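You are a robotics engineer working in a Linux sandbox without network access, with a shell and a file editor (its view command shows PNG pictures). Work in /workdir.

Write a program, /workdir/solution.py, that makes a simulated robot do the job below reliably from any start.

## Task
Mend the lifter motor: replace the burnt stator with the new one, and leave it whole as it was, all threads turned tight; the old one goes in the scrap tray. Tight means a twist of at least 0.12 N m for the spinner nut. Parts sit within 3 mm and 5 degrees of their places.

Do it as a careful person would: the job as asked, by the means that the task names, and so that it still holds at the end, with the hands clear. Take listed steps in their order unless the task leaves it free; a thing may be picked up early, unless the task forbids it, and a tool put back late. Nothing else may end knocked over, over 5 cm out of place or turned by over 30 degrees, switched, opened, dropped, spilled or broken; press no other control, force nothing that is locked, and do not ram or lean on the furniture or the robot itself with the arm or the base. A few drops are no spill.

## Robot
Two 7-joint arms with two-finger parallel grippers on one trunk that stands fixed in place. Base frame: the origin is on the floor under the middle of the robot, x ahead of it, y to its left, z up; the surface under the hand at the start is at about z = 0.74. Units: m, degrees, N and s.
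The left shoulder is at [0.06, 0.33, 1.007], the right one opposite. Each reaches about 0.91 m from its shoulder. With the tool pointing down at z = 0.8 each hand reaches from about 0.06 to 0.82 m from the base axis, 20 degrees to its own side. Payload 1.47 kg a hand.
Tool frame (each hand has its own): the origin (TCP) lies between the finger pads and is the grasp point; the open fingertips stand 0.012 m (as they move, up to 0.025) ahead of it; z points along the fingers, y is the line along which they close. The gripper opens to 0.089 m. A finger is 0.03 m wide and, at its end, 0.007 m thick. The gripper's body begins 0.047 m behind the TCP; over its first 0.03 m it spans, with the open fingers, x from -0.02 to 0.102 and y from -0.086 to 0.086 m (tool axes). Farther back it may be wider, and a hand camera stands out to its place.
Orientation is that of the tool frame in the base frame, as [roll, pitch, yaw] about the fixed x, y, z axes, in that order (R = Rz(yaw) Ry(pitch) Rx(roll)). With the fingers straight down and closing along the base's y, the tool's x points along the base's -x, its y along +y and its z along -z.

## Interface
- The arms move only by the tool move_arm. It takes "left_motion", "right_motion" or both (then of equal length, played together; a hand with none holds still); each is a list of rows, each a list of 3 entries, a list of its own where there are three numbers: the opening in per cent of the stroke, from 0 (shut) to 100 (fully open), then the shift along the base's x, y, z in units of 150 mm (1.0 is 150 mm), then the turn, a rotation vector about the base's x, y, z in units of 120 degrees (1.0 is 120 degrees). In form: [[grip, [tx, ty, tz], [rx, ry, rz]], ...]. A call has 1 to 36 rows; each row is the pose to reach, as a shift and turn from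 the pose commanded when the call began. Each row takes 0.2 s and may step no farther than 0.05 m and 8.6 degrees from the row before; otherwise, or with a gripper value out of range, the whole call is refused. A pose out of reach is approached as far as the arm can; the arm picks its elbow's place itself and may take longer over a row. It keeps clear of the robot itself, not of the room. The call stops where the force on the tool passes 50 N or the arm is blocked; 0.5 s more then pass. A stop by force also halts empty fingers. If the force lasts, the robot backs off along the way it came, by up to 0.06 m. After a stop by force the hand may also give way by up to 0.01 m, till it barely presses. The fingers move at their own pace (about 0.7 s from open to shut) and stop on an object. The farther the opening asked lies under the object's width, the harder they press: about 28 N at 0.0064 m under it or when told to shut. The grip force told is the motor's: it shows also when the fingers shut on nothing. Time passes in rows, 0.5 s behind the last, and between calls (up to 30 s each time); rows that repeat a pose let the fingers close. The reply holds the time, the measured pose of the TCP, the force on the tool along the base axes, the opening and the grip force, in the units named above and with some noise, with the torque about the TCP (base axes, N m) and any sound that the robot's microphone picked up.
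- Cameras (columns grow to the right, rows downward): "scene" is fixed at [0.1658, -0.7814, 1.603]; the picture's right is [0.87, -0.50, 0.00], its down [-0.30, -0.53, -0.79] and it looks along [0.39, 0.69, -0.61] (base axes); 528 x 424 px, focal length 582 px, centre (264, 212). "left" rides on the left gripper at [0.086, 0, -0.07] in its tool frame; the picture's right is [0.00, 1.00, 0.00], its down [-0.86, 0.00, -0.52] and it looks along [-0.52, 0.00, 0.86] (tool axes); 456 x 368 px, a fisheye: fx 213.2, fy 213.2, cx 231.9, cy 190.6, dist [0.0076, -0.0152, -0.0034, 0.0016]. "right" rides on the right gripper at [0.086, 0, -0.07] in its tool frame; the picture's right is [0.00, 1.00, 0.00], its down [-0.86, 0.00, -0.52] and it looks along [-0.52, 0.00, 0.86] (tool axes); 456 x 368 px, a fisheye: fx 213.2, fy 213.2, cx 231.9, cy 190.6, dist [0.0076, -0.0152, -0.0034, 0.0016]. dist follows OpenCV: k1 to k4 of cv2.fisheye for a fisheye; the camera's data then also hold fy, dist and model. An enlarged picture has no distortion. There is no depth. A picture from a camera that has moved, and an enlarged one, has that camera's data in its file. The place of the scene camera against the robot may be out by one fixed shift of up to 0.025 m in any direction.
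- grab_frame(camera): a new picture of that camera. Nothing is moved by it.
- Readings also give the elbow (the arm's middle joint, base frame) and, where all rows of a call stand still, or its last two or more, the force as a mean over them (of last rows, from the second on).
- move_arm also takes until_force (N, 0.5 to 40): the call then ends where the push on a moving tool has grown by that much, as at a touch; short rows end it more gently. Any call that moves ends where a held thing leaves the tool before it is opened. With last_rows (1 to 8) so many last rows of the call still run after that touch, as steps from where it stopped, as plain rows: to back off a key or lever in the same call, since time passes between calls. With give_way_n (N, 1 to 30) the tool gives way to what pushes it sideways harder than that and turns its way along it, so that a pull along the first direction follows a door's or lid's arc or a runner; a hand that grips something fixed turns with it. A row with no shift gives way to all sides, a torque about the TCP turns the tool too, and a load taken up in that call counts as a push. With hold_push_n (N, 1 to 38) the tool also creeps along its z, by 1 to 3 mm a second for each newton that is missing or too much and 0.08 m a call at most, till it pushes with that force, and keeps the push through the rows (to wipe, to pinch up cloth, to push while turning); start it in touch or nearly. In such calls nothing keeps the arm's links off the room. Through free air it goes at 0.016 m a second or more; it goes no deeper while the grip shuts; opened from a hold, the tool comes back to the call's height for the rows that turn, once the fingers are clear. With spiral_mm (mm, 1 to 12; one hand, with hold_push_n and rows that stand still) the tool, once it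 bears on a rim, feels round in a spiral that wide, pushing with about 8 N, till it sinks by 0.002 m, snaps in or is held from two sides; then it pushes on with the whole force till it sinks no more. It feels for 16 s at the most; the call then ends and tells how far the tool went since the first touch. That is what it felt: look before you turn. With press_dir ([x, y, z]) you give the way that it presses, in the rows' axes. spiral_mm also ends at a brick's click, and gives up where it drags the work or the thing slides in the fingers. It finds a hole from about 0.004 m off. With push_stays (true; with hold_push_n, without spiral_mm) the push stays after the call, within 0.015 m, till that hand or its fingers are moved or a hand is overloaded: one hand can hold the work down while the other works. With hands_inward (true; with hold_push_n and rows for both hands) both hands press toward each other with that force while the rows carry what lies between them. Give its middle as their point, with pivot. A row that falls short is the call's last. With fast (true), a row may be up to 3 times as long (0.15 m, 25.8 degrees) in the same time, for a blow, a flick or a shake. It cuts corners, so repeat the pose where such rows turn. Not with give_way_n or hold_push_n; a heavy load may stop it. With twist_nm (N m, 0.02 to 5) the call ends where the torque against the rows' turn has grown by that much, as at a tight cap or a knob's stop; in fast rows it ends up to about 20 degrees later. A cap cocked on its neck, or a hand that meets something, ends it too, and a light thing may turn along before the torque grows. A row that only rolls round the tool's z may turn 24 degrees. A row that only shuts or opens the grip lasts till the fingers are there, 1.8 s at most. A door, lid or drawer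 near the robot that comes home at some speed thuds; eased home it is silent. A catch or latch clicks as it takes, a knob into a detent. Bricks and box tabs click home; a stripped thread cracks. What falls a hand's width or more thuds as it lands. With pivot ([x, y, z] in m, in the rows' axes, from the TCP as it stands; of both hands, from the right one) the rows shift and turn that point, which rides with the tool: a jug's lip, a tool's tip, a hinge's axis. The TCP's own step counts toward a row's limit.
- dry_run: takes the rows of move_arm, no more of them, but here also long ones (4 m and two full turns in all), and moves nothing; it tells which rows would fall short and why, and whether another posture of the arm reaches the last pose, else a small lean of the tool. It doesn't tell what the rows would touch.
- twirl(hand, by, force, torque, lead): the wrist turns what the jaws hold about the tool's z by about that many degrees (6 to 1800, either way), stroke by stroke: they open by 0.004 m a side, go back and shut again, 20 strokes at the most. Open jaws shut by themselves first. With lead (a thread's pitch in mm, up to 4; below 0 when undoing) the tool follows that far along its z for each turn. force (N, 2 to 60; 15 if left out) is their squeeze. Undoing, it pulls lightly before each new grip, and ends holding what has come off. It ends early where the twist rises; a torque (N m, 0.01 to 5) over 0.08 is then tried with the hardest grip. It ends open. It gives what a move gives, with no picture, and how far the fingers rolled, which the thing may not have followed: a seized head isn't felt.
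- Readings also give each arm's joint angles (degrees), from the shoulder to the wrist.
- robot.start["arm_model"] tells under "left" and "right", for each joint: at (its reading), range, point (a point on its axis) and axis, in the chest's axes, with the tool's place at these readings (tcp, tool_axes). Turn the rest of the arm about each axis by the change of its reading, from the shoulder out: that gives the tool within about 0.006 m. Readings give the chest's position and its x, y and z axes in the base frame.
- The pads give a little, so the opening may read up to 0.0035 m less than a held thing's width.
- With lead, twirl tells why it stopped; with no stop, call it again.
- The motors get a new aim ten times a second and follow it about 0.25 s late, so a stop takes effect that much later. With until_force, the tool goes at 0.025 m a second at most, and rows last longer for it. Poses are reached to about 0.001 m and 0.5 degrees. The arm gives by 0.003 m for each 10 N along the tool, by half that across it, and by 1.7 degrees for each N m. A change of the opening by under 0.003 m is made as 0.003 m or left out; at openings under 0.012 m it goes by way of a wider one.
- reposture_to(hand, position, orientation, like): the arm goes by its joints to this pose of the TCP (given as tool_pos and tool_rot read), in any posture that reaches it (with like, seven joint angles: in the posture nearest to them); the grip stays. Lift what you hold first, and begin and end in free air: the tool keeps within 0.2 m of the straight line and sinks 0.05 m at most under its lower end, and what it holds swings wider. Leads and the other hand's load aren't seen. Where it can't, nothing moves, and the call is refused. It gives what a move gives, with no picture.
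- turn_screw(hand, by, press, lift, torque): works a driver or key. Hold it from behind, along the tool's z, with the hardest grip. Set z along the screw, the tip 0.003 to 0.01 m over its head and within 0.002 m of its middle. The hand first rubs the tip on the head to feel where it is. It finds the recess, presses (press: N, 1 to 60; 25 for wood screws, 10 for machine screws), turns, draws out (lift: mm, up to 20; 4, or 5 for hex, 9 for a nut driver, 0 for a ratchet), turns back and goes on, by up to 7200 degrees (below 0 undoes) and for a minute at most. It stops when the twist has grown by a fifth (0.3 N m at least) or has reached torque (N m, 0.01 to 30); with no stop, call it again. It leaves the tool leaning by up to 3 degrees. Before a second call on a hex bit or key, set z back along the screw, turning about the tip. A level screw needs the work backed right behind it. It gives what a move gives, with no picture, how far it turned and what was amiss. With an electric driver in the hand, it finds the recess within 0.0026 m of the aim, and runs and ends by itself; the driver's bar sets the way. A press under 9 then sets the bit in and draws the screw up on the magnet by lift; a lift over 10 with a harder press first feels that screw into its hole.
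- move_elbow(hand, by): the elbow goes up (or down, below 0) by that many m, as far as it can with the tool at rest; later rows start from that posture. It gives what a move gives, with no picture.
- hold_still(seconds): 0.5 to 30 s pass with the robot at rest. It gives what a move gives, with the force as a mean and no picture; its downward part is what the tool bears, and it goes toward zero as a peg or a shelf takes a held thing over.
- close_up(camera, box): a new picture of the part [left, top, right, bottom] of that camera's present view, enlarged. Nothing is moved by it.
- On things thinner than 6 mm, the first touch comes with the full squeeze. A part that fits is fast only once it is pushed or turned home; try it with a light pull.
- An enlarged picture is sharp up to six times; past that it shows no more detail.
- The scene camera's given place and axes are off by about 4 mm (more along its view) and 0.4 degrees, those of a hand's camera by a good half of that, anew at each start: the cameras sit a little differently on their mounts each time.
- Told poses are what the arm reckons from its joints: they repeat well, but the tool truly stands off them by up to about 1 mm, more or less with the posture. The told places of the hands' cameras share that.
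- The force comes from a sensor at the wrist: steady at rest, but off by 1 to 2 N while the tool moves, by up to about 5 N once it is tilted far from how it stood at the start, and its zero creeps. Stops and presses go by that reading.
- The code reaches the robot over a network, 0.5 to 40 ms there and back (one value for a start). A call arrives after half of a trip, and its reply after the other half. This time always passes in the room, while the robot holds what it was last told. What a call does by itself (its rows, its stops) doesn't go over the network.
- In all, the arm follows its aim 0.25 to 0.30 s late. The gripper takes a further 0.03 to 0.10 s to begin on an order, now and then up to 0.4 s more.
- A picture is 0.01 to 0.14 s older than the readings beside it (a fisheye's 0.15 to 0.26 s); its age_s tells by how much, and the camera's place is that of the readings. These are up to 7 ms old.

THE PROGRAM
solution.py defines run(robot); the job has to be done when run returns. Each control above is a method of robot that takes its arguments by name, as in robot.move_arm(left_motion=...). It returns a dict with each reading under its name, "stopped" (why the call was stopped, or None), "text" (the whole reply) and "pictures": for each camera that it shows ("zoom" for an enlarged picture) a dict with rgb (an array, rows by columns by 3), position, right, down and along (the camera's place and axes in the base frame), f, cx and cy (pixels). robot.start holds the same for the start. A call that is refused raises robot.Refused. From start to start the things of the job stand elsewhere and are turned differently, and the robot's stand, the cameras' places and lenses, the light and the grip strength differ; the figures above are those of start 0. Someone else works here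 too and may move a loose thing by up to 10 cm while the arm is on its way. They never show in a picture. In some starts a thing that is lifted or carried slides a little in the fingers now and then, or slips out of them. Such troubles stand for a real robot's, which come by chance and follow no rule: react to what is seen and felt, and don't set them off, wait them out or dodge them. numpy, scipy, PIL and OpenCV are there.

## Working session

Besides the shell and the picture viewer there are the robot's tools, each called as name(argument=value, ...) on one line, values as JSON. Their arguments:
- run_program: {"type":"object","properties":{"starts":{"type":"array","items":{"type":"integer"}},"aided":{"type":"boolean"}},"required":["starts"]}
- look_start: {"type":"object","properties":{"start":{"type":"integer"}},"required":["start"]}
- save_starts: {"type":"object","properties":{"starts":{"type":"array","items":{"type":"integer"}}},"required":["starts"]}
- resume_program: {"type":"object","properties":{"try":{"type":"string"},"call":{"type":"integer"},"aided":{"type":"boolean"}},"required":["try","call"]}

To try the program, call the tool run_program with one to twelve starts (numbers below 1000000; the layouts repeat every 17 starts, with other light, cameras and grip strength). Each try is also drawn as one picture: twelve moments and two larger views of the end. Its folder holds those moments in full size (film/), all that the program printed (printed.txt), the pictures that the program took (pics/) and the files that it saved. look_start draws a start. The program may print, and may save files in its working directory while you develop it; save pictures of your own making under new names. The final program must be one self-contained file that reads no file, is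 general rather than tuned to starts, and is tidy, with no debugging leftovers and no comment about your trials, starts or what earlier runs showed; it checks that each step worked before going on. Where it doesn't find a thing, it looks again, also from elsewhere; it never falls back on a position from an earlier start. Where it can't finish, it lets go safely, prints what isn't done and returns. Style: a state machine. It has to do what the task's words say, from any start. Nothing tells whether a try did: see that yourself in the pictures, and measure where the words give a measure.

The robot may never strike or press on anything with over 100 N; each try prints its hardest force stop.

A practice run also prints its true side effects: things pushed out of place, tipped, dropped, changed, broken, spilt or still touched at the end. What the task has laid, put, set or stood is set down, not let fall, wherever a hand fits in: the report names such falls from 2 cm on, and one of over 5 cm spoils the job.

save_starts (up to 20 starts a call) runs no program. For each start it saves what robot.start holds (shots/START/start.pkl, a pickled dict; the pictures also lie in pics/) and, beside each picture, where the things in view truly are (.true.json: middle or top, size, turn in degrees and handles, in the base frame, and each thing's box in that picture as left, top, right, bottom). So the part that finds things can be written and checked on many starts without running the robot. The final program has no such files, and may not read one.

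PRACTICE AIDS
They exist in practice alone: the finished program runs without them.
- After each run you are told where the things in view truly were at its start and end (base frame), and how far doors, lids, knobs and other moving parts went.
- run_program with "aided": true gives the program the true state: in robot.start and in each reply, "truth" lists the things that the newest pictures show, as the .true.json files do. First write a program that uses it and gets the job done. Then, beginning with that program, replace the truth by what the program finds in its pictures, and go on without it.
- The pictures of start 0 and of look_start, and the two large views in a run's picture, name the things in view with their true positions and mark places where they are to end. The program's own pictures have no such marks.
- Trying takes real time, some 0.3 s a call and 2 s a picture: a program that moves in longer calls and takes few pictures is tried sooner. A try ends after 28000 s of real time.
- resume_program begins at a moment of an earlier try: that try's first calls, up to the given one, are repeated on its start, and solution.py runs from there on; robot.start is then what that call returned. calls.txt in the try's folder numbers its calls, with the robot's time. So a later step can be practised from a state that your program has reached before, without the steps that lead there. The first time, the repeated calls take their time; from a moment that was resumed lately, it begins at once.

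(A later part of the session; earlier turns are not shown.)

```bash
cd /workdir && cat sol/d_arm.py sol/e_bench.py
```

```text
# ----------------------------------------------------------------------------- the robot

STROKE = 0.0889
SETTLING_ROWS = 3
FINGER_HALF_WIDTH = 0.015


def fingertip(gap):
    """How far the fingertips stand ahead of the TCP; they swing on 55 mm links."""
    return np.sqrt(0.055 ** 2 - (gap / 2 - 0.009) ** 2) - 0.030


def hand_skin(gap):
    """Points on the fingers, knuckles, body and camera of a gripper, in the tool's frame."""
    tip, inner = fingertip(gap), gap / 2
    boxes = [((-0.015, inner, tip - 0.02), (0.015, inner + 0.0075, tip), 0.006),
             ((-0.015, inner, -0.035), (0.015, inner + 0.015, tip - 0.02), 0.01),
             ((-0.02, 0, -0.077), (0.02, 0.05 + 0.4 * gap, -0.035), 0.014),
             ((-0.072, 0, -0.15), (0.04, 0.06, -0.095), 0.02),
             ((0.02, 0, -0.12), (0.11, 0.022, -0.047), 0.02)]
    half = np.array([point for low, high, pitch in boxes for point in itertools.product(
        *(np.linspace(a, b, int(np.ceil((b - a) / pitch)) + 1) for a, b in zip(low, high)))])
    return np.concatenate([half, half * [1, -1, 1]])


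def tool_rot(heading, lean=0.0):
    """Fingers down and the camera's side toward heading; lean tips the fingers that way."""
    return turn(heading * UP) @ turn(-lean * Y) @ np.diag([1.0, -1.0, -1.0])


def heading_of(rot):
    return azimuth(rot[:, 1]) + 90.0


class Rig:
    """The robot's controls, and its latest readings."""

    def __init__(self, robot):
        self.robot = robot
        self.readings = robot.start
        self.heard = ""

    def call(self, control, **arguments):
        try:
            reply = getattr(self.robot, control)(**arguments)
        except self.robot.Refused as refusal:
            raise Trouble(f"{control} was refused: {refusal}") from refusal
        self.heard += str(reply.get("heard", ""))
        if "left_tool_pos" in reply:
            self.readings = reply
        return reply


class Arm:
    """One arm with its gripper and its camera."""

    def __init__(self, rig, side):
        self.rig, self.side = rig, side
        start = rig.robot.start
        chest = Pose(start["chest position"], np.array(start["chest axes"]).T)
        model = start["arm_model"][side]
        self.shoulder = chest(model["point"][0])
        self.roll_sense = -np.sign(np.dot(model["axis"][6], model["tool_axes"][2]))
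        self.home = Pose(self.shoulder * [1, 1.09, 0] + [0.42, 0, 1.0], tool_rot(0, 15))
        self.aim = self.pose
        self.opening = self.gap
        self.lens = start["pictures"][side]
        lens_axes = np.array([self.lens[name] for name in ("right", "down", "along")]).T
        self.mount = self.pose.inverse() @ Pose(self.lens["position"], lens_axes)
        self.told_mounts = [self.mount.pos]
        self.balance = np.ones(3)

    def read(self, name):
        return self.rig.readings[f"{self.side}_{name}"]

    @property
    def pose(self):
        rot = Rotation.from_euler("xyz", self.read("tool_rot"), degrees=True).as_matrix()
        return Pose(self.read("tool_pos"), rot)

    @property
    def gap(self):
        return self.read("finger_gap")

    @property
    def load(self):
        """The weight that hangs on the tool."""
        return -self.rig.readings.get(f"{self.side}_mean force", self.read("wrist_force"))[2]

    def holds(self, width):
        return self.opening == 0 and -3.5 * MM < self.gap - width < 2.5 * MM

    def outward(self, point):
        return azimuth(point - self.shoulder)

    def roll(self, pose):
        """Heading from the outward direction, which is about the last joint's angle."""
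        return wrap(heading_of(pose.rot) - self.outward(pose.pos))

    def slack(self, pose):
        """How much farther the arm could stretch at that pose."""
        wrist = pose.raised(-0.247).pos - self.shoulder
        across = norm(np.cross(wrist, pose.axis)) - 0.076
        return 0.649 - np.hypot(wrist @ pose.axis, across)

    def path(self, goal, step):
        """Poses on the straight way to goal, rolling the way that the last joint allows."""
        start, joint = self.aim, self.roll_sense * self.read("joint angles")[6]
        first = self.outward(start.pos) + joint + wrap(self.roll(start) - joint)
        swing = self.outward(goal.pos) + self.roll(goal) - first
        if abs(wrap(swing)) < 2.0:
            swing = wrap(swing)
        bend = turn_of(turn(-swing * UP) @ goal.rot @ start.rot.T)
        shift = goal.pos - start.pos
        count = int(np.ceil(max(norm(shift) / step, (abs(swing) + norm(bend)) / 8.0, 1.0)))
        poses = [Pose(start.pos + part * shift, turn(part * swing * UP) @ turn(part * bend) @ start.rot)
                 for part in np.arange(1, count + 1) / count]
        calls = int(np.ceil(max(count / 32, (abs(swing) + norm(bend)) / 160)))
        return np.array_split(np.array(poses, object), calls)

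    def play(self, poses, **options):
        """One call of move_arm; keeps track of the commanded pose, which rows start from."""
        start = self.aim
        rows = [[100.0 * min(self.opening / STROKE, 1.0), ((pose.pos - start.pos) / 0.15).tolist(),
                 (turn_of(pose.rot @ start.rot.T) / 120.0).tolist()] for pose in poses]
        rows += rows[-1:] * SETTLING_ROWS
        reply = self.rig.call("move_arm", **{f"{self.side}_motion": rows}, **options)
        goal, reached = poses[-1], self.pose
        error = reached.pos - goal.pos
        if reply["stopped"]:
            way = unit(goal.pos - start.pos)
            goal = goal + (error @ way) * way
            error = reached.pos - goal.pos
        if norm(error) > 2.5 * MM or norm(turn_of(reached.rot @ goal.rot.T)) > 1.5:
            self.aim = reached
        else:
            self.aim = goal if options else goal + 0.3 * error
        return reply

    def move(self, goal, step=0.04):
        """Move through free air."""
        if norm(goal.pos - self.aim.pos) < 0.3 * MM and norm(turn_of(goal.rot @ self.aim.rot.T)) < 0.3:
            return
        for _ in range(2):
            for poses in self.path(goal, step):
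                stopped = self.play(poses)["stopped"]
                if stopped:
                    raise Trouble(f"the {self.side} arm {stopped}")
                if norm(self.pose.pos - poses[-1].pos) > 4 * MM:
                    break
            else:
                return
        raise Trouble(f"the {self.side} arm fell short of its goal")

    def feel(self, goal, force, step=1.5 * MM):
        """Creep to goal; tells whether something stopped the hand on the way."""
        return any(self.play(poses, until_force=force)["stopped"] for poses in self.path(goal, step))

    def press(self, force):
        """Push along the fingers for a moment, and ease off again."""
        for push in (force, 1):
            self.play([self.aim] * 5, hold_push_n=push)
            self.aim = self.pose

    def grip(self, opening):
        self.opening = opening
        self.play([self.aim])

    def twirl(self, **arguments):
        reply = self.rig.call("twirl", hand=self.side, **arguments)
        self.aim = self.pose
        self.opening = 0.0 if self.read("grasp_force") > 5 else self.gap
        return reply

    def calibrate(self):
        """Correct the camera's place on the hand by what it sees of the fingers."""
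        view = self.look(self.pose(fingertip(self.gap) * UP), 0.12)
        outline, spread = finger_outline(self.gap), np.array([3 * MM] * 3 + [0] * 3)
        guesses = [view.tool + shift * unit(view.tool.pos - view.eye) for shift in (-3 * MM, 0, 3 * MM)]
        fit = match(outline, view, guesses, 6 * MM, spread)
        if fit.support < 0.5:
            raise Trouble(f"the {self.side} camera does not see its fingers")
        self.mount += -view.tool.inverse()(fit.pose.pos)

    def look(self, point, field):
        """An enlarged picture about a point, showing a square of that width there."""
        ray = (self.pose @ self.mount).inverse()(point)
        off_axis = np.radians(angle_between(ray, UP))
        pixel = [self.lens["cx"], self.lens["cy"]] + self.lens["f"] * off_axis * unit(ray[:2])
        size = np.array(self.lens["rgb"].shape[1::-1])
        half = int(np.clip(self.lens["f"] * np.arctan(field / 2 / norm(ray)), 36, size.min() / 2))
        middle = np.clip(np.round(pixel), half, size - half)
        box = [int(value) for value in np.append(middle - half, middle + half)]
        picture = self.rig.call("close_up", camera=self.side, box=box)["pictures"]["zoom"]
        # The camera's told place is steadier than the tool's, so the tool is placed from it.
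        told = self.pose
        self.told_mounts.append(told.inverse()(picture["position"]))
        tool = Pose(picture["position"] - told.rot @ np.mean(self.told_mounts, axis=0), told.rot)
        return View(picture, tool(self.mount.pos), tool, self.balance)


# ----------------------------------------------------------------------------- planning

# An obstacle: all that lies under a rectangle, widened by radius. top is the rectangle's frame.
Block = namedtuple("Block", "top half_x half_y radius")
# grip: the tool in the part's frame. turn: what is added to the target's yaw.
# stance: how the part is to touch the board when it is laid down.
Plan = namedtuple("Plan", "cost arm grip turn stance", defaults=[0.0, Pose((0, 0, 0))])

BOARD_TOP, POST_TOP = -0.024, 0.017  # over the stator's seat
BOARD_HALF, BOARD_THICKNESS = np.array([0.13, 0.21]), 0.014
TRAY_FLOOR = 0.004
FALLEN, INVERTED = 45, 150  # tilts
FINGER_PLAY = 0.010
HEADINGS = np.arange(0.0, 360.0, 15.0)
# Styles of grip: the fingers' lean, and how far the part sits off their middle.
CENTRED = [(0, 0.0)]
STEEP = CENTRED + [(15, 0.0), (0, -0.009), (0, 0.009)]
ANY_STYLE = STEEP + [(30, 0.0), (45, 0.0)]
LEANS = np.arange(-30.0, 61.0, 10.0)


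def block(frame, middle, half_x=0.0, half_y=0.0, radius=0.0):
    return Block(frame @ Pose(middle), half_x, half_y, radius)


def shape(part, pose):
    """The blocks that a part fills."""
    if part is TRAY:
        return ([block(pose, (x, 0, part.height), 0, 0.033, 0.002) for x in (-0.0435, 0.0435)]
                + [block(pose, (0, y, part.height), 0.043, 0, 0.002) for y in (-0.0335, 0.0335)])
    if part is PROPELLER:
        return [block(pose, (0, 0, part.height), 0.09, 0, 0.011)]
    rise = np.sin(np.radians(pose.tilt)) * UP
    return [Block(Pose(pose.raised(height).pos + radius * rise), 0, 0, radius)
            for radius, height in part.profile]


def gaps(points, obstacle):
    """How far points are beside a block, and how far above it."""
    local = obstacle.top.inverse()(points)
    beside = np.maximum(np.abs(local[..., :2]) - [obstacle.half_x, obstacle.half_y], 0.0)
    return norm(beside) - obstacle.radius, local[..., 2]


def clearance(points, blocks):
    """The least distance from the blocks; heights are known well, so they count tenfold."""
    return min(np.maximum(beside, 10 * above).min()
               for beside, above in (gaps(points, obstacle) for obstacle in blocks))


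def grip_on(part, heading, lean, offset=0.0):
    """The tool in the frame of a part that it holds by the sides, as low down as it may."""
    anchor = np.array([offset - 0.012 * lean / 45, 0.0, fingertip(part.width)])
    height = part.depth + (FINGER_HALF_WIDTH + anchor[0]) * np.sin(np.radians(lean))
    rot = tool_rot(heading, lean)
    return Pose(height * UP - rot @ anchor, rot)


def clasp(part, rot, leans):
    """A grip on a fallen part that leaves the fingers off the floor at each of these leans.

    rot: the part's axes in the tool's frame. Tells the tool in the part's frame, and the share
    of the part's wall that lies between the pads.
    """
    tip = fingertip(part.width)
    middles = MM * np.array(list(itertools.product(range(-15, 16), [0], range(-12, 2)))) + tip * UP
    origins = middles - part.wall.mean() * rot[:, 2]
    wall = origins[:, None] + np.linspace(*part.wall, 12)[:, None] * rot[:, 2]
    cover = np.mean((np.abs(wall[..., 0]) < FINGER_HALF_WIDTH - MM) & (wall[..., 2] < tip - 2 * MM), axis=1)
    for lean in leans:
        up = tool_rot(0, lean)[2]
        floor = origins @ up + part.lowest(angle_between(rot[:, 2], up))
        cover *= tip * up[2] - FINGER_HALF_WIDTH * abs(up[0]) > floor + MM
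    best = np.argmax(cover - 10 * norm(middles - (tip - 0.008) * UP))
    return Pose(origins[best], rot).inverse(), cover[best]


class Bench:
    """What is known of the things on the table, and where a hand has room among them."""

    def __init__(self):
        self.motor = None  # the stator's seat; its y runs along the boom
        self.mounted = list(OLD_BUILD)
        self.loose = {}
        self.slackness = 0.0  # of the nut: how far it stands over its seat
        self.yaws = dict.fromkeys(OLD_BUILD + [NEW], 0.0)

    def board(self):
        """The middle of the board's top; its x points away from the robot."""
        return Pose(self.motor.pos + BOARD_TOP * UP, turn(wrap(self.motor.yaw, 180) * UP))

    def floor(self, point):
        """The height of the board or the table at a point."""
        board = self.board()
        return board.pos[2] - BOARD_THICKNESS * np.any(np.abs(board.inverse()(point)[:2]) > BOARD_HALF)

    def seat(self, part):
        height = part.seat + (self.slackness if part is NUT else 0.0)
        return self.motor @ Pose(height * UP, turn(self.yaws[part] * UP))

    def pose(self, part):
        return self.seat(part) if part in self.mounted else self.loose[part]

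    def knows(self, part):
        return part in self.mounted or part in self.loose

    def forget(self, part):
        self.loose.pop(part, None)
        self.mounted = [other for other in self.mounted if other is not part]

    def things(self, but=None):
        """Blocks for all that stands on the board or beside it."""
        motor = self.motor
        blocks = [block(motor, (0, 0, 0), radius=0.022), block(motor, (0, 0, POST_TOP), radius=0.006),
                  block(motor, (0, 0, -0.008), 0.021, 0.021),
                  block(motor, (0, 0.06, -0.006), 0, 0.06, 0.009),
                  block(motor, (0, 0.13, 0.002), 0.022, 0.022)]
        blocks += [block(motor, (x, y, -0.008), radius=0.007)
                   for x, y in ((-0.085, 0.0), (-0.082, 0.062), (0.088, 0.087))]
        for part in self.mounted + list(self.loose):
            if part is not but:
                blocks += shape(part, self.pose(part))
        return blocks

    def surroundings(self):
        """Blocks for the table, the board and the leaflet that leans behind it."""
        board, give = self.board(), 0.003
        leaflet = board @ Pose((BOARD_HALF[0], 0, -BOARD_THICKNESS), turn(-63.4 * Y))
        return [block(board, (0, 0, -BOARD_THICKNESS - give), 2.0, 2.0),
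                block(board, (0, 0, -give), *BOARD_HALF), Block(leaflet, 1.0, 0.3, 0.0)]

    def top(self):
        """The height of the motor as it is now built."""
        return max([self.motor.pos[2] + POST_TOP]
                   + [self.seat(part).pos[2] + part.height for part in self.mounted])

    def above(self, pose):
        """A tool pose, raised to where the fingers and their load pass over everything."""
        level = max(obstacle.top.pos[2] for obstacle in self.things()) + 0.043
        return pose + max(level - pose.pos[2], 0.0) * UP

    def cost(self, arm, tool, skin, blocks):
        """How awkward a tool pose is; infinite if it is out of reach or without room."""
        slack = min(arm.slack(tool), arm.slack(self.above(tool)))
        roll, lean = abs(arm.roll(tool)), angle_between(tool.axis, -UP)
        if slack < 0.008 or roll > 125 or lean > 66:
            return np.inf
        room = clearance(tool(skin), blocks)
        if room < 0.003:
            return np.inf
        return (0.05 * roll + 0.3 * lean + 100 * abs(tool.rot[2, 1])
                + 300 * max(0.035 - slack, 0.0) + 3000 * max(0.015 - room, 0.0))

    def room(self, part, tool):
        """The clearance of a hand that is open for a part."""
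        blocks = self.things(but=part) + self.surroundings()
        return clearance(tool(hand_skin(part.width + FINGER_PLAY)), blocks)

    def plan(self, part, arms, styles, target=None, period=15):
        """The best way to grip a part, and to bring it to target but for turns by period."""
        skin = hand_skin(part.width + FINGER_PLAY)
        blocks = self.things(but=part) + self.surroundings()
        headings = HEADINGS[::12] if part is PROPELLER else HEADINGS
        turns = wrap(headings - headings[:, None])
        plans = []
        for arm, (lean, offset) in itertools.product(arms, styles):
            grips = [grip_on(part, heading, lean, offset) for heading in headings]
            first, last = ([self.cost(arm, pose @ grip, skin, blocks) for grip in grips]
                           for pose in (self.pose(part), target or self.pose(part)))
            costs = np.add.outer(first, last) + 0.02 * np.abs(turns) + np.where(turns % period, np.inf, 0)
            best = np.unravel_index(np.argmin(costs), costs.shape)
            plans.append(Plan(costs[best] + 2000 * abs(offset), arm, grips[best[0]], turns[best]))
        best = min(plans, key=lambda plan: plan.cost)
        return best if np.isfinite(best.cost) else None

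    def righting(self, part, arms):
        """The best way to grip a fallen part: to stand it up, else on its side, else elsewhere."""
        pose, skin = self.loose[part], hand_skin(part.width + FINGER_PLAY)
        blocks = self.things(but=part) + self.surroundings()
        headings = HEADINGS if pose.tilt > INVERTED else azimuth(pose.axis) + np.array([0, 180])
        best = Plan(np.inf, None, None)
        for heading, first, last in itertools.product(headings, LEANS[::-1], LEANS):
            held = tool_rot(heading, first).T @ pose.rot
            stance = part.stance(tool_rot(heading, last) @ held)
            ranks = (stance.tilt < part.sway, abs(stance.tilt - 90) < 11, first == last)
            unrest = 1000 * ranks.index(True) + 2 * (stance.tilt % 90) * ranks[0] if any(ranks) else np.inf
            if unrest < best.cost:
                grip, cover = clasp(part, held, (first, last))
                for arm in arms if cover > 0.5 else []:
                    cost = unrest + 50 * (1 - cover) + self.cost(arm, pose @ grip, skin, blocks)
                    best = min(best, Plan(cost, arm, grip, 0.0, stance), key=lambda plan: plan.cost)
        return best if best.arm else None

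    def way_out(self, part):
        """A short straight slide that leaves room for the fingers at the propeller's hub."""
        pose, blocks = self.loose[part], self.things(but=part) + self.surroundings()
        body = pose(np.array(list(itertools.product(np.linspace(-0.1, 0.1, 21), (-0.01, 0.01), [0.005]))))
        tight = min(clearance(body, blocks), 0.0) - MM
        options = []
        for shift in np.concatenate([ring(length, 0.0, 24) for length in np.arange(0.02, 0.09, 0.02)]):
            swept = body + np.linspace(0, 1, 12)[:, None, None] * shift
            if clearance(swept, blocks) > tight and self.floor(pose.pos + 1.2 * shift) == self.floor(pose.pos):
                room = min(self.room(part, (pose + shift) @ grip_on(part, way, 0)) for way in (0, 180))
                options.append((min(room, 0.015) - 0.05 * norm(shift), shift))
        return max(options, key=lambda option: option[0], default=(0, None))[1]

    def spots(self, part, fitter):
        """Free places for a part on the board, the best first; fitter is to reach them easily."""
        blocks = self.things(but=part)
        grid = np.array(list(itertools.product(np.arange(-0.12, 0.121, 0.01),
                                               np.arange(-0.2, 0.201, 0.01), [BOARD_TOP])))
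        strain = np.maximum(norm((self.motor(grid) - fitter.shoulder)[:, :2]) - 0.68, 0.0)
        reach = np.linspace(-0.5, 0.5, 13) * (part.length - part.width)
        ranked = []
        for yaw in (0.0, 90.0) if part is PROPELLER else (0.0,):
            points = grid[:, None] + reach[:, None] * toward(yaw)
            room = np.min([gaps(self.motor(points), obstacle)[0] for obstacle in blocks]
                          + [np.min(BOARD_HALF - np.abs(points[..., :2]), axis=-1) + 0.01], axis=0)
            room -= part.width / 2
            ease = np.minimum(np.minimum(room[:, 6], 0.032), room.min(axis=1) + 0.017)
            merit = ease - 0.04 * norm(grid[:, :2]) - strain
            ranked += [(merit[k], self.motor @ Pose(grid[k], turn(yaw * UP)))
                       for k in np.flatnonzero(room.min(axis=1) > 0.006)]
        return [spot for _, spot in sorted(ranked, key=lambda pair: -pair[0])]

    def best_turn(self, hold, spot):
        """The cost and pose of the easiest way to lay a held part on a spot."""
        arm, part, in_hand, stance = hold
        skin = hand_skin(part.width + FINGER_PLAY)
        blocks = self.things(but=part) + self.surroundings()
        options = []
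        for heading in HEADINGS[::12] if part is PROPELLER else HEADINGS:
            pose = spot @ Pose((0, 0, 0), turn(heading * UP)) @ stance
            tool = pose @ in_hand.inverse()
            swing = abs(arm.roll(tool) - arm.roll(arm.aim))
            if FALLEN < stance.tilt < INVERTED:  # it is best taken again with its top away from the arm
                swing = 5 * abs(wrap(azimuth(pose.axis) - arm.outward(pose.pos)))
            options.append((self.cost(arm, tool, skin, blocks) + 0.06 * swing, pose))
        return min(options, key=lambda option: option[0])
```

```bash
cd /workdir && cat sol/f_work.py
```

```text
# ----------------------------------------------------------------------------- the worker

# A part in a hand; pose is in the tool's frame, stance as in a plan.
Hold = namedtuple("Hold", "arm part pose stance")

SEARCH_POINTS = np.array([(0, 0, 0), (0, -0.17, 0), (0, 0.17, 0), (-0.17, 0, 0), (0, -0.32, 0),
                          (0, 0.32, 0), (-0.17, -0.25, 0), (-0.17, 0.25, 0)])
WORK_AREA = Pose((0.66, 0.05, 0.75))


def variants(part, pose, tilts=(0,)):
    """Guesses at a part's pose, tilted and turned about its middle."""
    return [part.turned(pose, turn(tilt * toward(way)) @ turn(spin * pose.axis))
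            for tilt in tilts for way in np.arange(0.0, 360.0, 20 if tilt > FALLEN else 40 if tilt else 360)
            for spin in ((0, -20, 20) if part is BELL else (0,))]


def likeliest(fits, margin):
    """The first of some fits, the simplest, that is within margin of the best one."""
    best = max(fit.support for fit in fits)
    return next(fit for fit in fits if fit.support >= best - margin)


class Worker:
    """Looks for parts, takes them up and lays them down."""

    def __init__(self, robot):
        self.rig = Rig(robot)
        self.arms = [Arm(self.rig, side) for side in ("left", "right")]
        self.bench = Bench()
        self.hold = None
        self.helper = None
        self.tare = 0.0

    # --- moving

    def nearest(self, point):
        return min(self.arms, key=lambda arm: norm(point - arm.shoulder))

    def above(self, pose):
        return self.bench.above(pose) if self.bench.motor else pose

    def travel(self, arm, goal):
        """Take a hand over everything to above goal, once the other one is out of the way."""
        for other in self.arms:
            if other not in (arm, self.helper) and goal is not arm.home:
                self.travel(other, other.home)
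        arm.move(self.above(arm.aim))
        arm.move(self.above(goal))

    def lower(self, arm, goal):
        """Come down to goal, where nothing should be."""
        if arm.feel(goal, 6, step=4 * MM):
            raise Trouble(f"the {arm.side} hand was stopped on its way down")

    # --- looking

    def hover(self, point, height, arm=None):
        """Bring a camera to look down on a point; tells its arm."""
        arm = arm or self.nearest(point)
        heading = arm.outward(point)
        vantage = Pose(point + height * (UP - 0.57 * toward(heading)), tool_rot(heading, 25))
        while arm.slack(self.above(vantage)) < 0.02:
            vantage += -0.01 * toward(heading)
        arm.opening = STROKE
        self.travel(arm, vantage)
        return arm

    def overlook(self, point, arm=None):
        """A wide view of the table about a point."""
        return self.hover(point, 0.23, arm).look(point, 0.45)

    def approach_motor(self):
        """Bring a hand over the motor, which its camera then sees aslant; tells its arm."""
        seat = self.bench.seat(NUT)
        arm = self.nearest(seat.pos)
        arm.opening = STROKE
        self.travel(arm, Pose(seat.pos + 0.05 * UP, tool_rot(arm.outward(seat.pos))))
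        return arm

    def balance_colours(self, arm):
        """Take the camera's colour cast from the grey board."""
        board = self.bench.board()
        view = self.overlook(board.pos, arm)
        grid = itertools.product(*np.linspace(-0.9 * BOARD_HALF, 0.9 * BOARD_HALF, 15).T, [0.0])
        arm.balance = arm.balance * view.balance(board(list(grid)))

    def sight(self, arm, part, guesses, radius):
        """Measure a loose part that lies within radius of one of the guesses; None if it is not there."""
        if guesses[0].tilt > INVERTED:
            pose = self.sight(arm, part, [part.flipped(guess) for guess in guesses], radius)
            return pose and part.flipped(pose)
        view = arm.look(guesses[0].raised(part.height / 2).pos,
                        (part.length if part is TRAY else np.hypot(part.width, part.height)) + 2 * radius + 0.01)
        spin = 8 if part in (BELL, TRAY) else 0
        free = match(part.outline, view, guesses, radius, np.array([0.003, 0.003, 0.005, 8, 8, spin]), tries=8)
        level = part.at_rest(free.pose)
        middle, stance = level.raised(part.height / 2).pos, part.stance(level.rot)
        height = self.bench.floor(middle) + stance.raised(part.height / 2).pos[2]
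        grounded = level + (view.hit(view.project(middle), height) - middle)
        swing = 8 if level.tilt > FALLEN else spin
        fits = [refine(part.outline, [view], pose, np.array([0.003, 0.003, rise, 0, 0, swing]), np.eye(3))
                for pose, rise in ((grounded, 0.0002), (level, 0.004))]
        pose, support = likeliest(fits + [free], 0.08)
        if support < (0.4 if part is TRAY else 0.68):
            return None
        if pose.tilt > FALLEN:
            return Pose(pose.pos, turn(azimuth(pose.axis) * UP) @ turn(pose.tilt * Y))
        if part in (NEW, BURNT):
            return teeth(view, pose)
        return self.blades(arm, pose) if part is PROPELLER else pose

    def inverted(self, arm, part, pose):
        """Whether a flat part shows the bevel of its underside."""
        if not part.bevel or pose.tilt > FALLEN:
            return False
        bevel = Outline([rim(part.bevel, part.height / MM, ANY, count=60)])
        view = arm.look(pose.raised(part.height).pos, 0.04)
        return refine(bevel, [view], pose, np.array([0.0001] * 2 + [0] * 4), spans=(3, 3)).support > 0.6

    def blades(self, arm, hub):
        """The propeller's pose, turned by the least angle that puts its tips on its x axis."""
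        middle = hub.raised(PROPELLER.height / 2).pos
        tips = bearing(arm.look(middle, 0.24), PROPELLER.colour, middle, (0.07, 0.097), 180)
        return Pose(hub.pos, turn(wrap(tips - hub.yaw, 180) * UP) @ hub.rot)

    def candidates(self, view, part):
        """Rough poses of what may be the part, leaving out the pictures on the leaflet."""
        board = self.bench.board()
        found = patches(view, part, board.pos[2] + min(part.height / 2, 0.012))
        return [Pose([*pose.pos[:2], board.pos[2]], pose.rot) for pose in found
                if board.inverse()(pose.pos)[0] < BOARD_HALF[0] + 0.015]

    def find(self, part):
        """Search for a part: on the motor, if it could have fallen there, and then on the table."""
        bench = self.bench
        bench.forget(part)
        if part in (OLD_BUILD[len(bench.mounted):][:1] + NEW_BUILD[len(bench.mounted):][:1]):
            if self.measure_seat(self.approach_motor(), part):
                return
        tried = []
        for point in bench.board()(SEARCH_POINTS):
            for rough in self.candidates(self.overlook(point), part)[:4]:
                if any(norm(rough.pos - place) < 0.008 for place in tried):
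                    continue
                tried.append(rough.pos)
                arm = self.hover(rough.pos, 0.13 if part is TRAY else 0.1)
                pose = self.sight(arm, part, variants(part, rough, (0, 18, 36) + part.rests[1:]), 0.02)
                if pose:
                    bench.loose[part] = part.flipped(pose) if self.inverted(arm, part, pose) else pose
                    return
        raise Trouble(f"the {part.name} is nowhere to be seen")

    def strays(self):
        """Look the board over; tells the parts that are no longer where they were."""
        view = self.overlook(self.bench.board().pos)
        middles = {part: pose.raised(part.height / 2).pos for part, pose in self.bench.loose.items()}
        return [part for part, middle in middles.items()
                if all(norm((rough.pos - middle)[:2]) > 0.015 for rough in patches(view, part, middle[2]))]

    def find_motor(self):
        """Search for the bell; the board under it and the boom's dark end give the motor's yaw."""
        for point in WORK_AREA(SEARCH_POINTS):
            arm = self.nearest(point)
            for rough in patches(self.overlook(point), BELL, point[2] + 0.045)[:3]:
                guesses = variants(BELL, Pose(rough.pos - 0.015 * UP))
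                spread = np.array([0.003, 0.003, 0.004, 0, 0, 8])
                bell = match(BELL_OUTLINE, arm.look(rough.pos, 0.11), guesses, 0.02, spread)
                if bell.support < 0.3:
                    continue
                seat = bell.pose.raised(-BELL.seat).pos
                view = self.overlook(seat + BOARD_TOP * UP)
                guesses = [Pose(seat, turn(yaw * UP)) for yaw in range(0, 180, 6)]
                board = match(BOARD_OUTLINE, view, guesses, 0.008, np.array([0.003] * 3 + [0, 0, 8]))
                if board.support > 0.25:
                    ends = [Pose(seat, turn(flip * UP) @ board.pose.rot) for flip in (0, 180)]
                    dark = ring(0.008, 0.0)[None] + 0.125 * Y
                    self.bench.motor = max(ends, key=lambda end: view.shows(BURNT.colour, end(dark)).sum())
                    return
        raise Trouble("the motor is nowhere to be seen")

    def measure_motor(self, arm):
        """Measure the motor's axis by the best mark that it now shows."""
        bench = self.bench
        part = next((part for part in (BELL, NEW, BURNT) if part in bench.mounted), None)
        outline, guesses = POST_OUTLINE, [bench.motor]
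        if part:
            outline, guesses = part.outline, variants(part, bench.seat(part))
        view = arm.look(bench.motor.pos + 0.015 * UP, 0.075)
        spread = np.array([0.003, 0.003, 0.003, 1, 1, 8 if part is BELL else 0])
        pose, support = match(outline, view, guesses, 0.012, spread)
        if support < 0.3:
            raise Trouble("the motor is not where it was")
        bench.motor = Pose(pose.raised(-part.seat if part else 0.0).pos, bench.motor.rot)
        if part:
            bench.yaws[part] = (pose if part is BELL else teeth(view, pose)).yaw - bench.motor.yaw

    def measure_seat(self, arm, part):
        """See whether a part is on the motor's axis: on its seat, or stuck above it."""
        bench = self.bench
        bench.forget(part)
        seat = bench.motor @ Pose(part.seat * UP, turn(bench.yaws[part] * UP))
        view = arm.look(seat.raised(part.height / 2 + 0.003).pos, np.hypot(part.width, part.height) + 0.03)
        spread = np.array([0.0003, 0.0003, 0.003, 0, 0, 8 if part is BELL else 0])
        pose, support = max((refine(part.outline, [view], guess.raised(rise), spread)
                             for guess in variants(part, seat) for rise in np.arange(0, 13, 1.5) * MM),
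                            key=lambda fit: fit.support)
        rise = pose.pos[2] - seat.pos[2]
        if support < 0.5 or rise < -0.0025:
            return False
        if part is PROPELLER:
            pose = self.blades(arm, pose)
        if part is NUT:
            bench.slackness = rise
        bench.yaws[part] = pose.yaw - bench.motor.yaw
        if rise < {NUT: 0.009, BELL: 0.005}.get(part, 0.0025):
            bench.mounted.append(part)
        else:
            bench.loose[part] = pose
        return True

    def measure(self, arm, part):
        """Measure a part that the hand is about to take, or to lay something in."""
        bench = self.bench
        expected = bench.pose(part)
        if part in bench.mounted:
            self.measure_motor(arm)
            if part is PROPELLER:
                bench.yaws[part] = self.blades(arm, bench.seat(part)).yaw - bench.motor.yaw
            if part is NUT and not self.measure_seat(arm, part):
                raise Trouble("the nut is not on the shaft")
            return bench.seat(part)
        pose = self.sight(arm, part, variants(part, expected), 0.012)
        if pose is None:
            bench.forget(part)
            raise Trouble(f"the {part.name} is no longer where it was")
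        bench.loose[part] = pose
        return pose

    def measure_hold(self):
        """Measure how the part sits in the fingers, where it may have slid down or turned."""
        self.check_hold()
        arm, part, pose, _ = self.hold
        view = arm.look((arm.pose @ pose).raised(part.height / 2).pos + -0.004 * UP,
                        np.hypot(part.width, part.height) + 0.025)
        level = turn(heading_of(view.tool.rot) * UP)
        guesses = [view.tool @ pose + -sag * UP for sag in np.arange(0, 13, 1.5) * MM]
        spin = 3 if part is BELL else 0
        firm, sagged, turned = np.array([(0.002, 0.0003, 0, 0, 0, spin), (0.0005, 0.0003, 0.002, 0, 0, spin),
                                         (0.003, 0.001, 0.002, 0, 6, spin)])
        pitched = [part.turned(guess, turn(pitch * level[:, 1])) for guess in guesses[::2] for pitch in (0, -10, 10)]
        fit = likeliest([refine(part.outline, [view], guesses[0], firm, level),
                         max((refine(part.outline, [view], guess, sagged, level) for guess in guesses),
                             key=lambda fit: fit.support),
                         match(part.outline, view, pitched, 0.006, turned, level)], 0.07)
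        if fit.support > 0.4:
            self.hold = self.hold._replace(pose=view.tool.inverse() @ fit.pose)
        return fit.support > 0.4

    # --- handling

    def aim_at(self, part, plan):
        """Measure a part; tells the tool pose for the planned grip, if that still holds good."""
        tool = self.measure(plan.arm, part) @ plan.grip
        if self.bench.room(part, tool) < 0.5 * MM or norm(turn_of(tool.rot @ plan.arm.aim.rot.T)) > 20:
            raise Trouble(f"the {part.name} lies otherwise than it seemed")
        return tool

    def reach(self, part, plan):
        """Bring the open fingers to both sides of a part."""
        arm = plan.arm
        tool = self.bench.pose(part) @ plan.grip
        arm.opening = part.width + FINGER_PLAY
        self.travel(arm, tool + 0.035 * UP)
        self.tare = arm.load
        tool = self.aim_at(part, plan)
        way = unit(UP - tool.rot[2, 1] * tool.rot[:, 1])
        arm.move(tool + way * (arm.aim.pos[2] - tool.pos[2]) / way[2])
        if part in self.bench.loose:
            self.lower(arm, tool + 0.03 * way)
            tool = self.aim_at(part, plan)
            arm.move(tool + 0.03 * way)
        if arm.feel(tool, 4, step=2.5 * MM) and (arm.pose.pos - tool.pos) @ way > 2.5 * MM:
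            raise Trouble(f"the fingers did not get down beside the {part.name}")

    def grasp(self, part, plan):
        """Shut the fingers on a part."""
        arm = plan.arm
        arm.grip(0.0)
        if not arm.holds(part.width):
            self.bench.loose.pop(part, None)
            raise Trouble(f"the fingers did not get hold of the {part.name}")
        return Hold(arm, part, arm.aim.inverse() @ self.bench.pose(part), plan.stance)

    def snagged(self, arm, part):
        """Whether the motor hangs on a gripped part; it is then let down again."""
        if not arm.holds(part.width) or arm.load - self.tare < 1.2:
            return False
        arm.feel(arm.aim + -0.03 * UP, 4)
        return True

    def lift(self, hold):
        """Lift a gripped part clear of where it was."""
        arm, part = hold[:2]
        mounted = part in self.bench.mounted
        clear = self.above(arm.aim)
        self.bench.forget(part)
        self.hold = hold
        if mounted:
            arm.feel(arm.aim + 0.008 * UP, 8, step=4 * MM)
            if self.snagged(arm, part):
                self.hold = None
                raise Trouble(f"the motor came up with the {part.name}")
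        self.check_hold()
        arm.move(clear, step=0.008 if mounted else 0.04)
        self.check_hold()

    def choose(self, part, arms, styles):
        plan = self.bench.plan(part, arms, styles)
        if plan is None:
            raise Trouble(f"no hand has room to take the {part.name}")
        return plan

    def take(self, part, plan):
        self.reach(part, plan)
        self.lift(self.grasp(part, plan))

    def check_hold(self):
        arm, part = self.hold[:2]
        if not arm.holds(part.width):
            self.hold = None
            raise Trouble(f"the {part.name} slipped out of the fingers")

    def tool_for(self, target):
        """The tool pose that has the held part at target."""
        return target @ self.hold.pose.inverse()

    def stand_back(self, target, back, aside):
        """Hover off target, so that the camera sees it past the held part."""
        arm, tool = self.hold.arm, self.tool_for(target)
        side = tool.rot[:, 1] * np.sign(tool.rot[:, 1] @ (arm.shoulder - tool.pos))
        self.travel(arm, tool + (aside * side - back * toward(heading_of(tool.rot))))

    def release(self):
        """Open the fingers; tells where the part was left."""
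        arm, part, pose, _ = self.hold
        left = arm.pose @ pose
        self.hold = None
        arm.grip(part.width + FINGER_PLAY)
        return left

    def set_down(self, target):
        """Lower the held part until it is felt to stand on something, and let it go."""
        arm, part = self.hold[:2]
        self.travel(arm, self.tool_for(target))
        self.lower(arm, self.tool_for(target) + 0.022 * UP)
        if target.tilt < FALLEN:
            self.measure_hold()
        touched = arm.feel(self.tool_for(target) + -0.01 * UP, 3)
        self.check_hold()
        if not touched or arm.pose.pos[2] > self.tool_for(target).pos[2] + 0.012:
            raise Trouble(f"the {part.name} did not come down where it should")
        self.bench.loose[part] = self.release()
        arm.move(self.above(arm.aim))

    def park(self):
        """Lay the held part on a free place of the board."""
        bench, part = self.bench, self.hold.part
        spots = bench.spots(part, self.nearest(bench.motor.pos))
        for batch in np.array_split(np.array(spots[::2], object), len(spots) // 12 + 1):
            options = [bench.best_turn(self.hold, spot) for spot in batch]
            cost, target = min(options, key=lambda option: option[0], default=(np.inf, None))
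            if np.isfinite(cost):
                self.set_down(target)
                if target.tilt < INVERTED:
                    bench.loose[part] = part.at_rest(bench.loose[part])
                return
        raise Trouble(f"there is no room to lay the {part.name} down")
```

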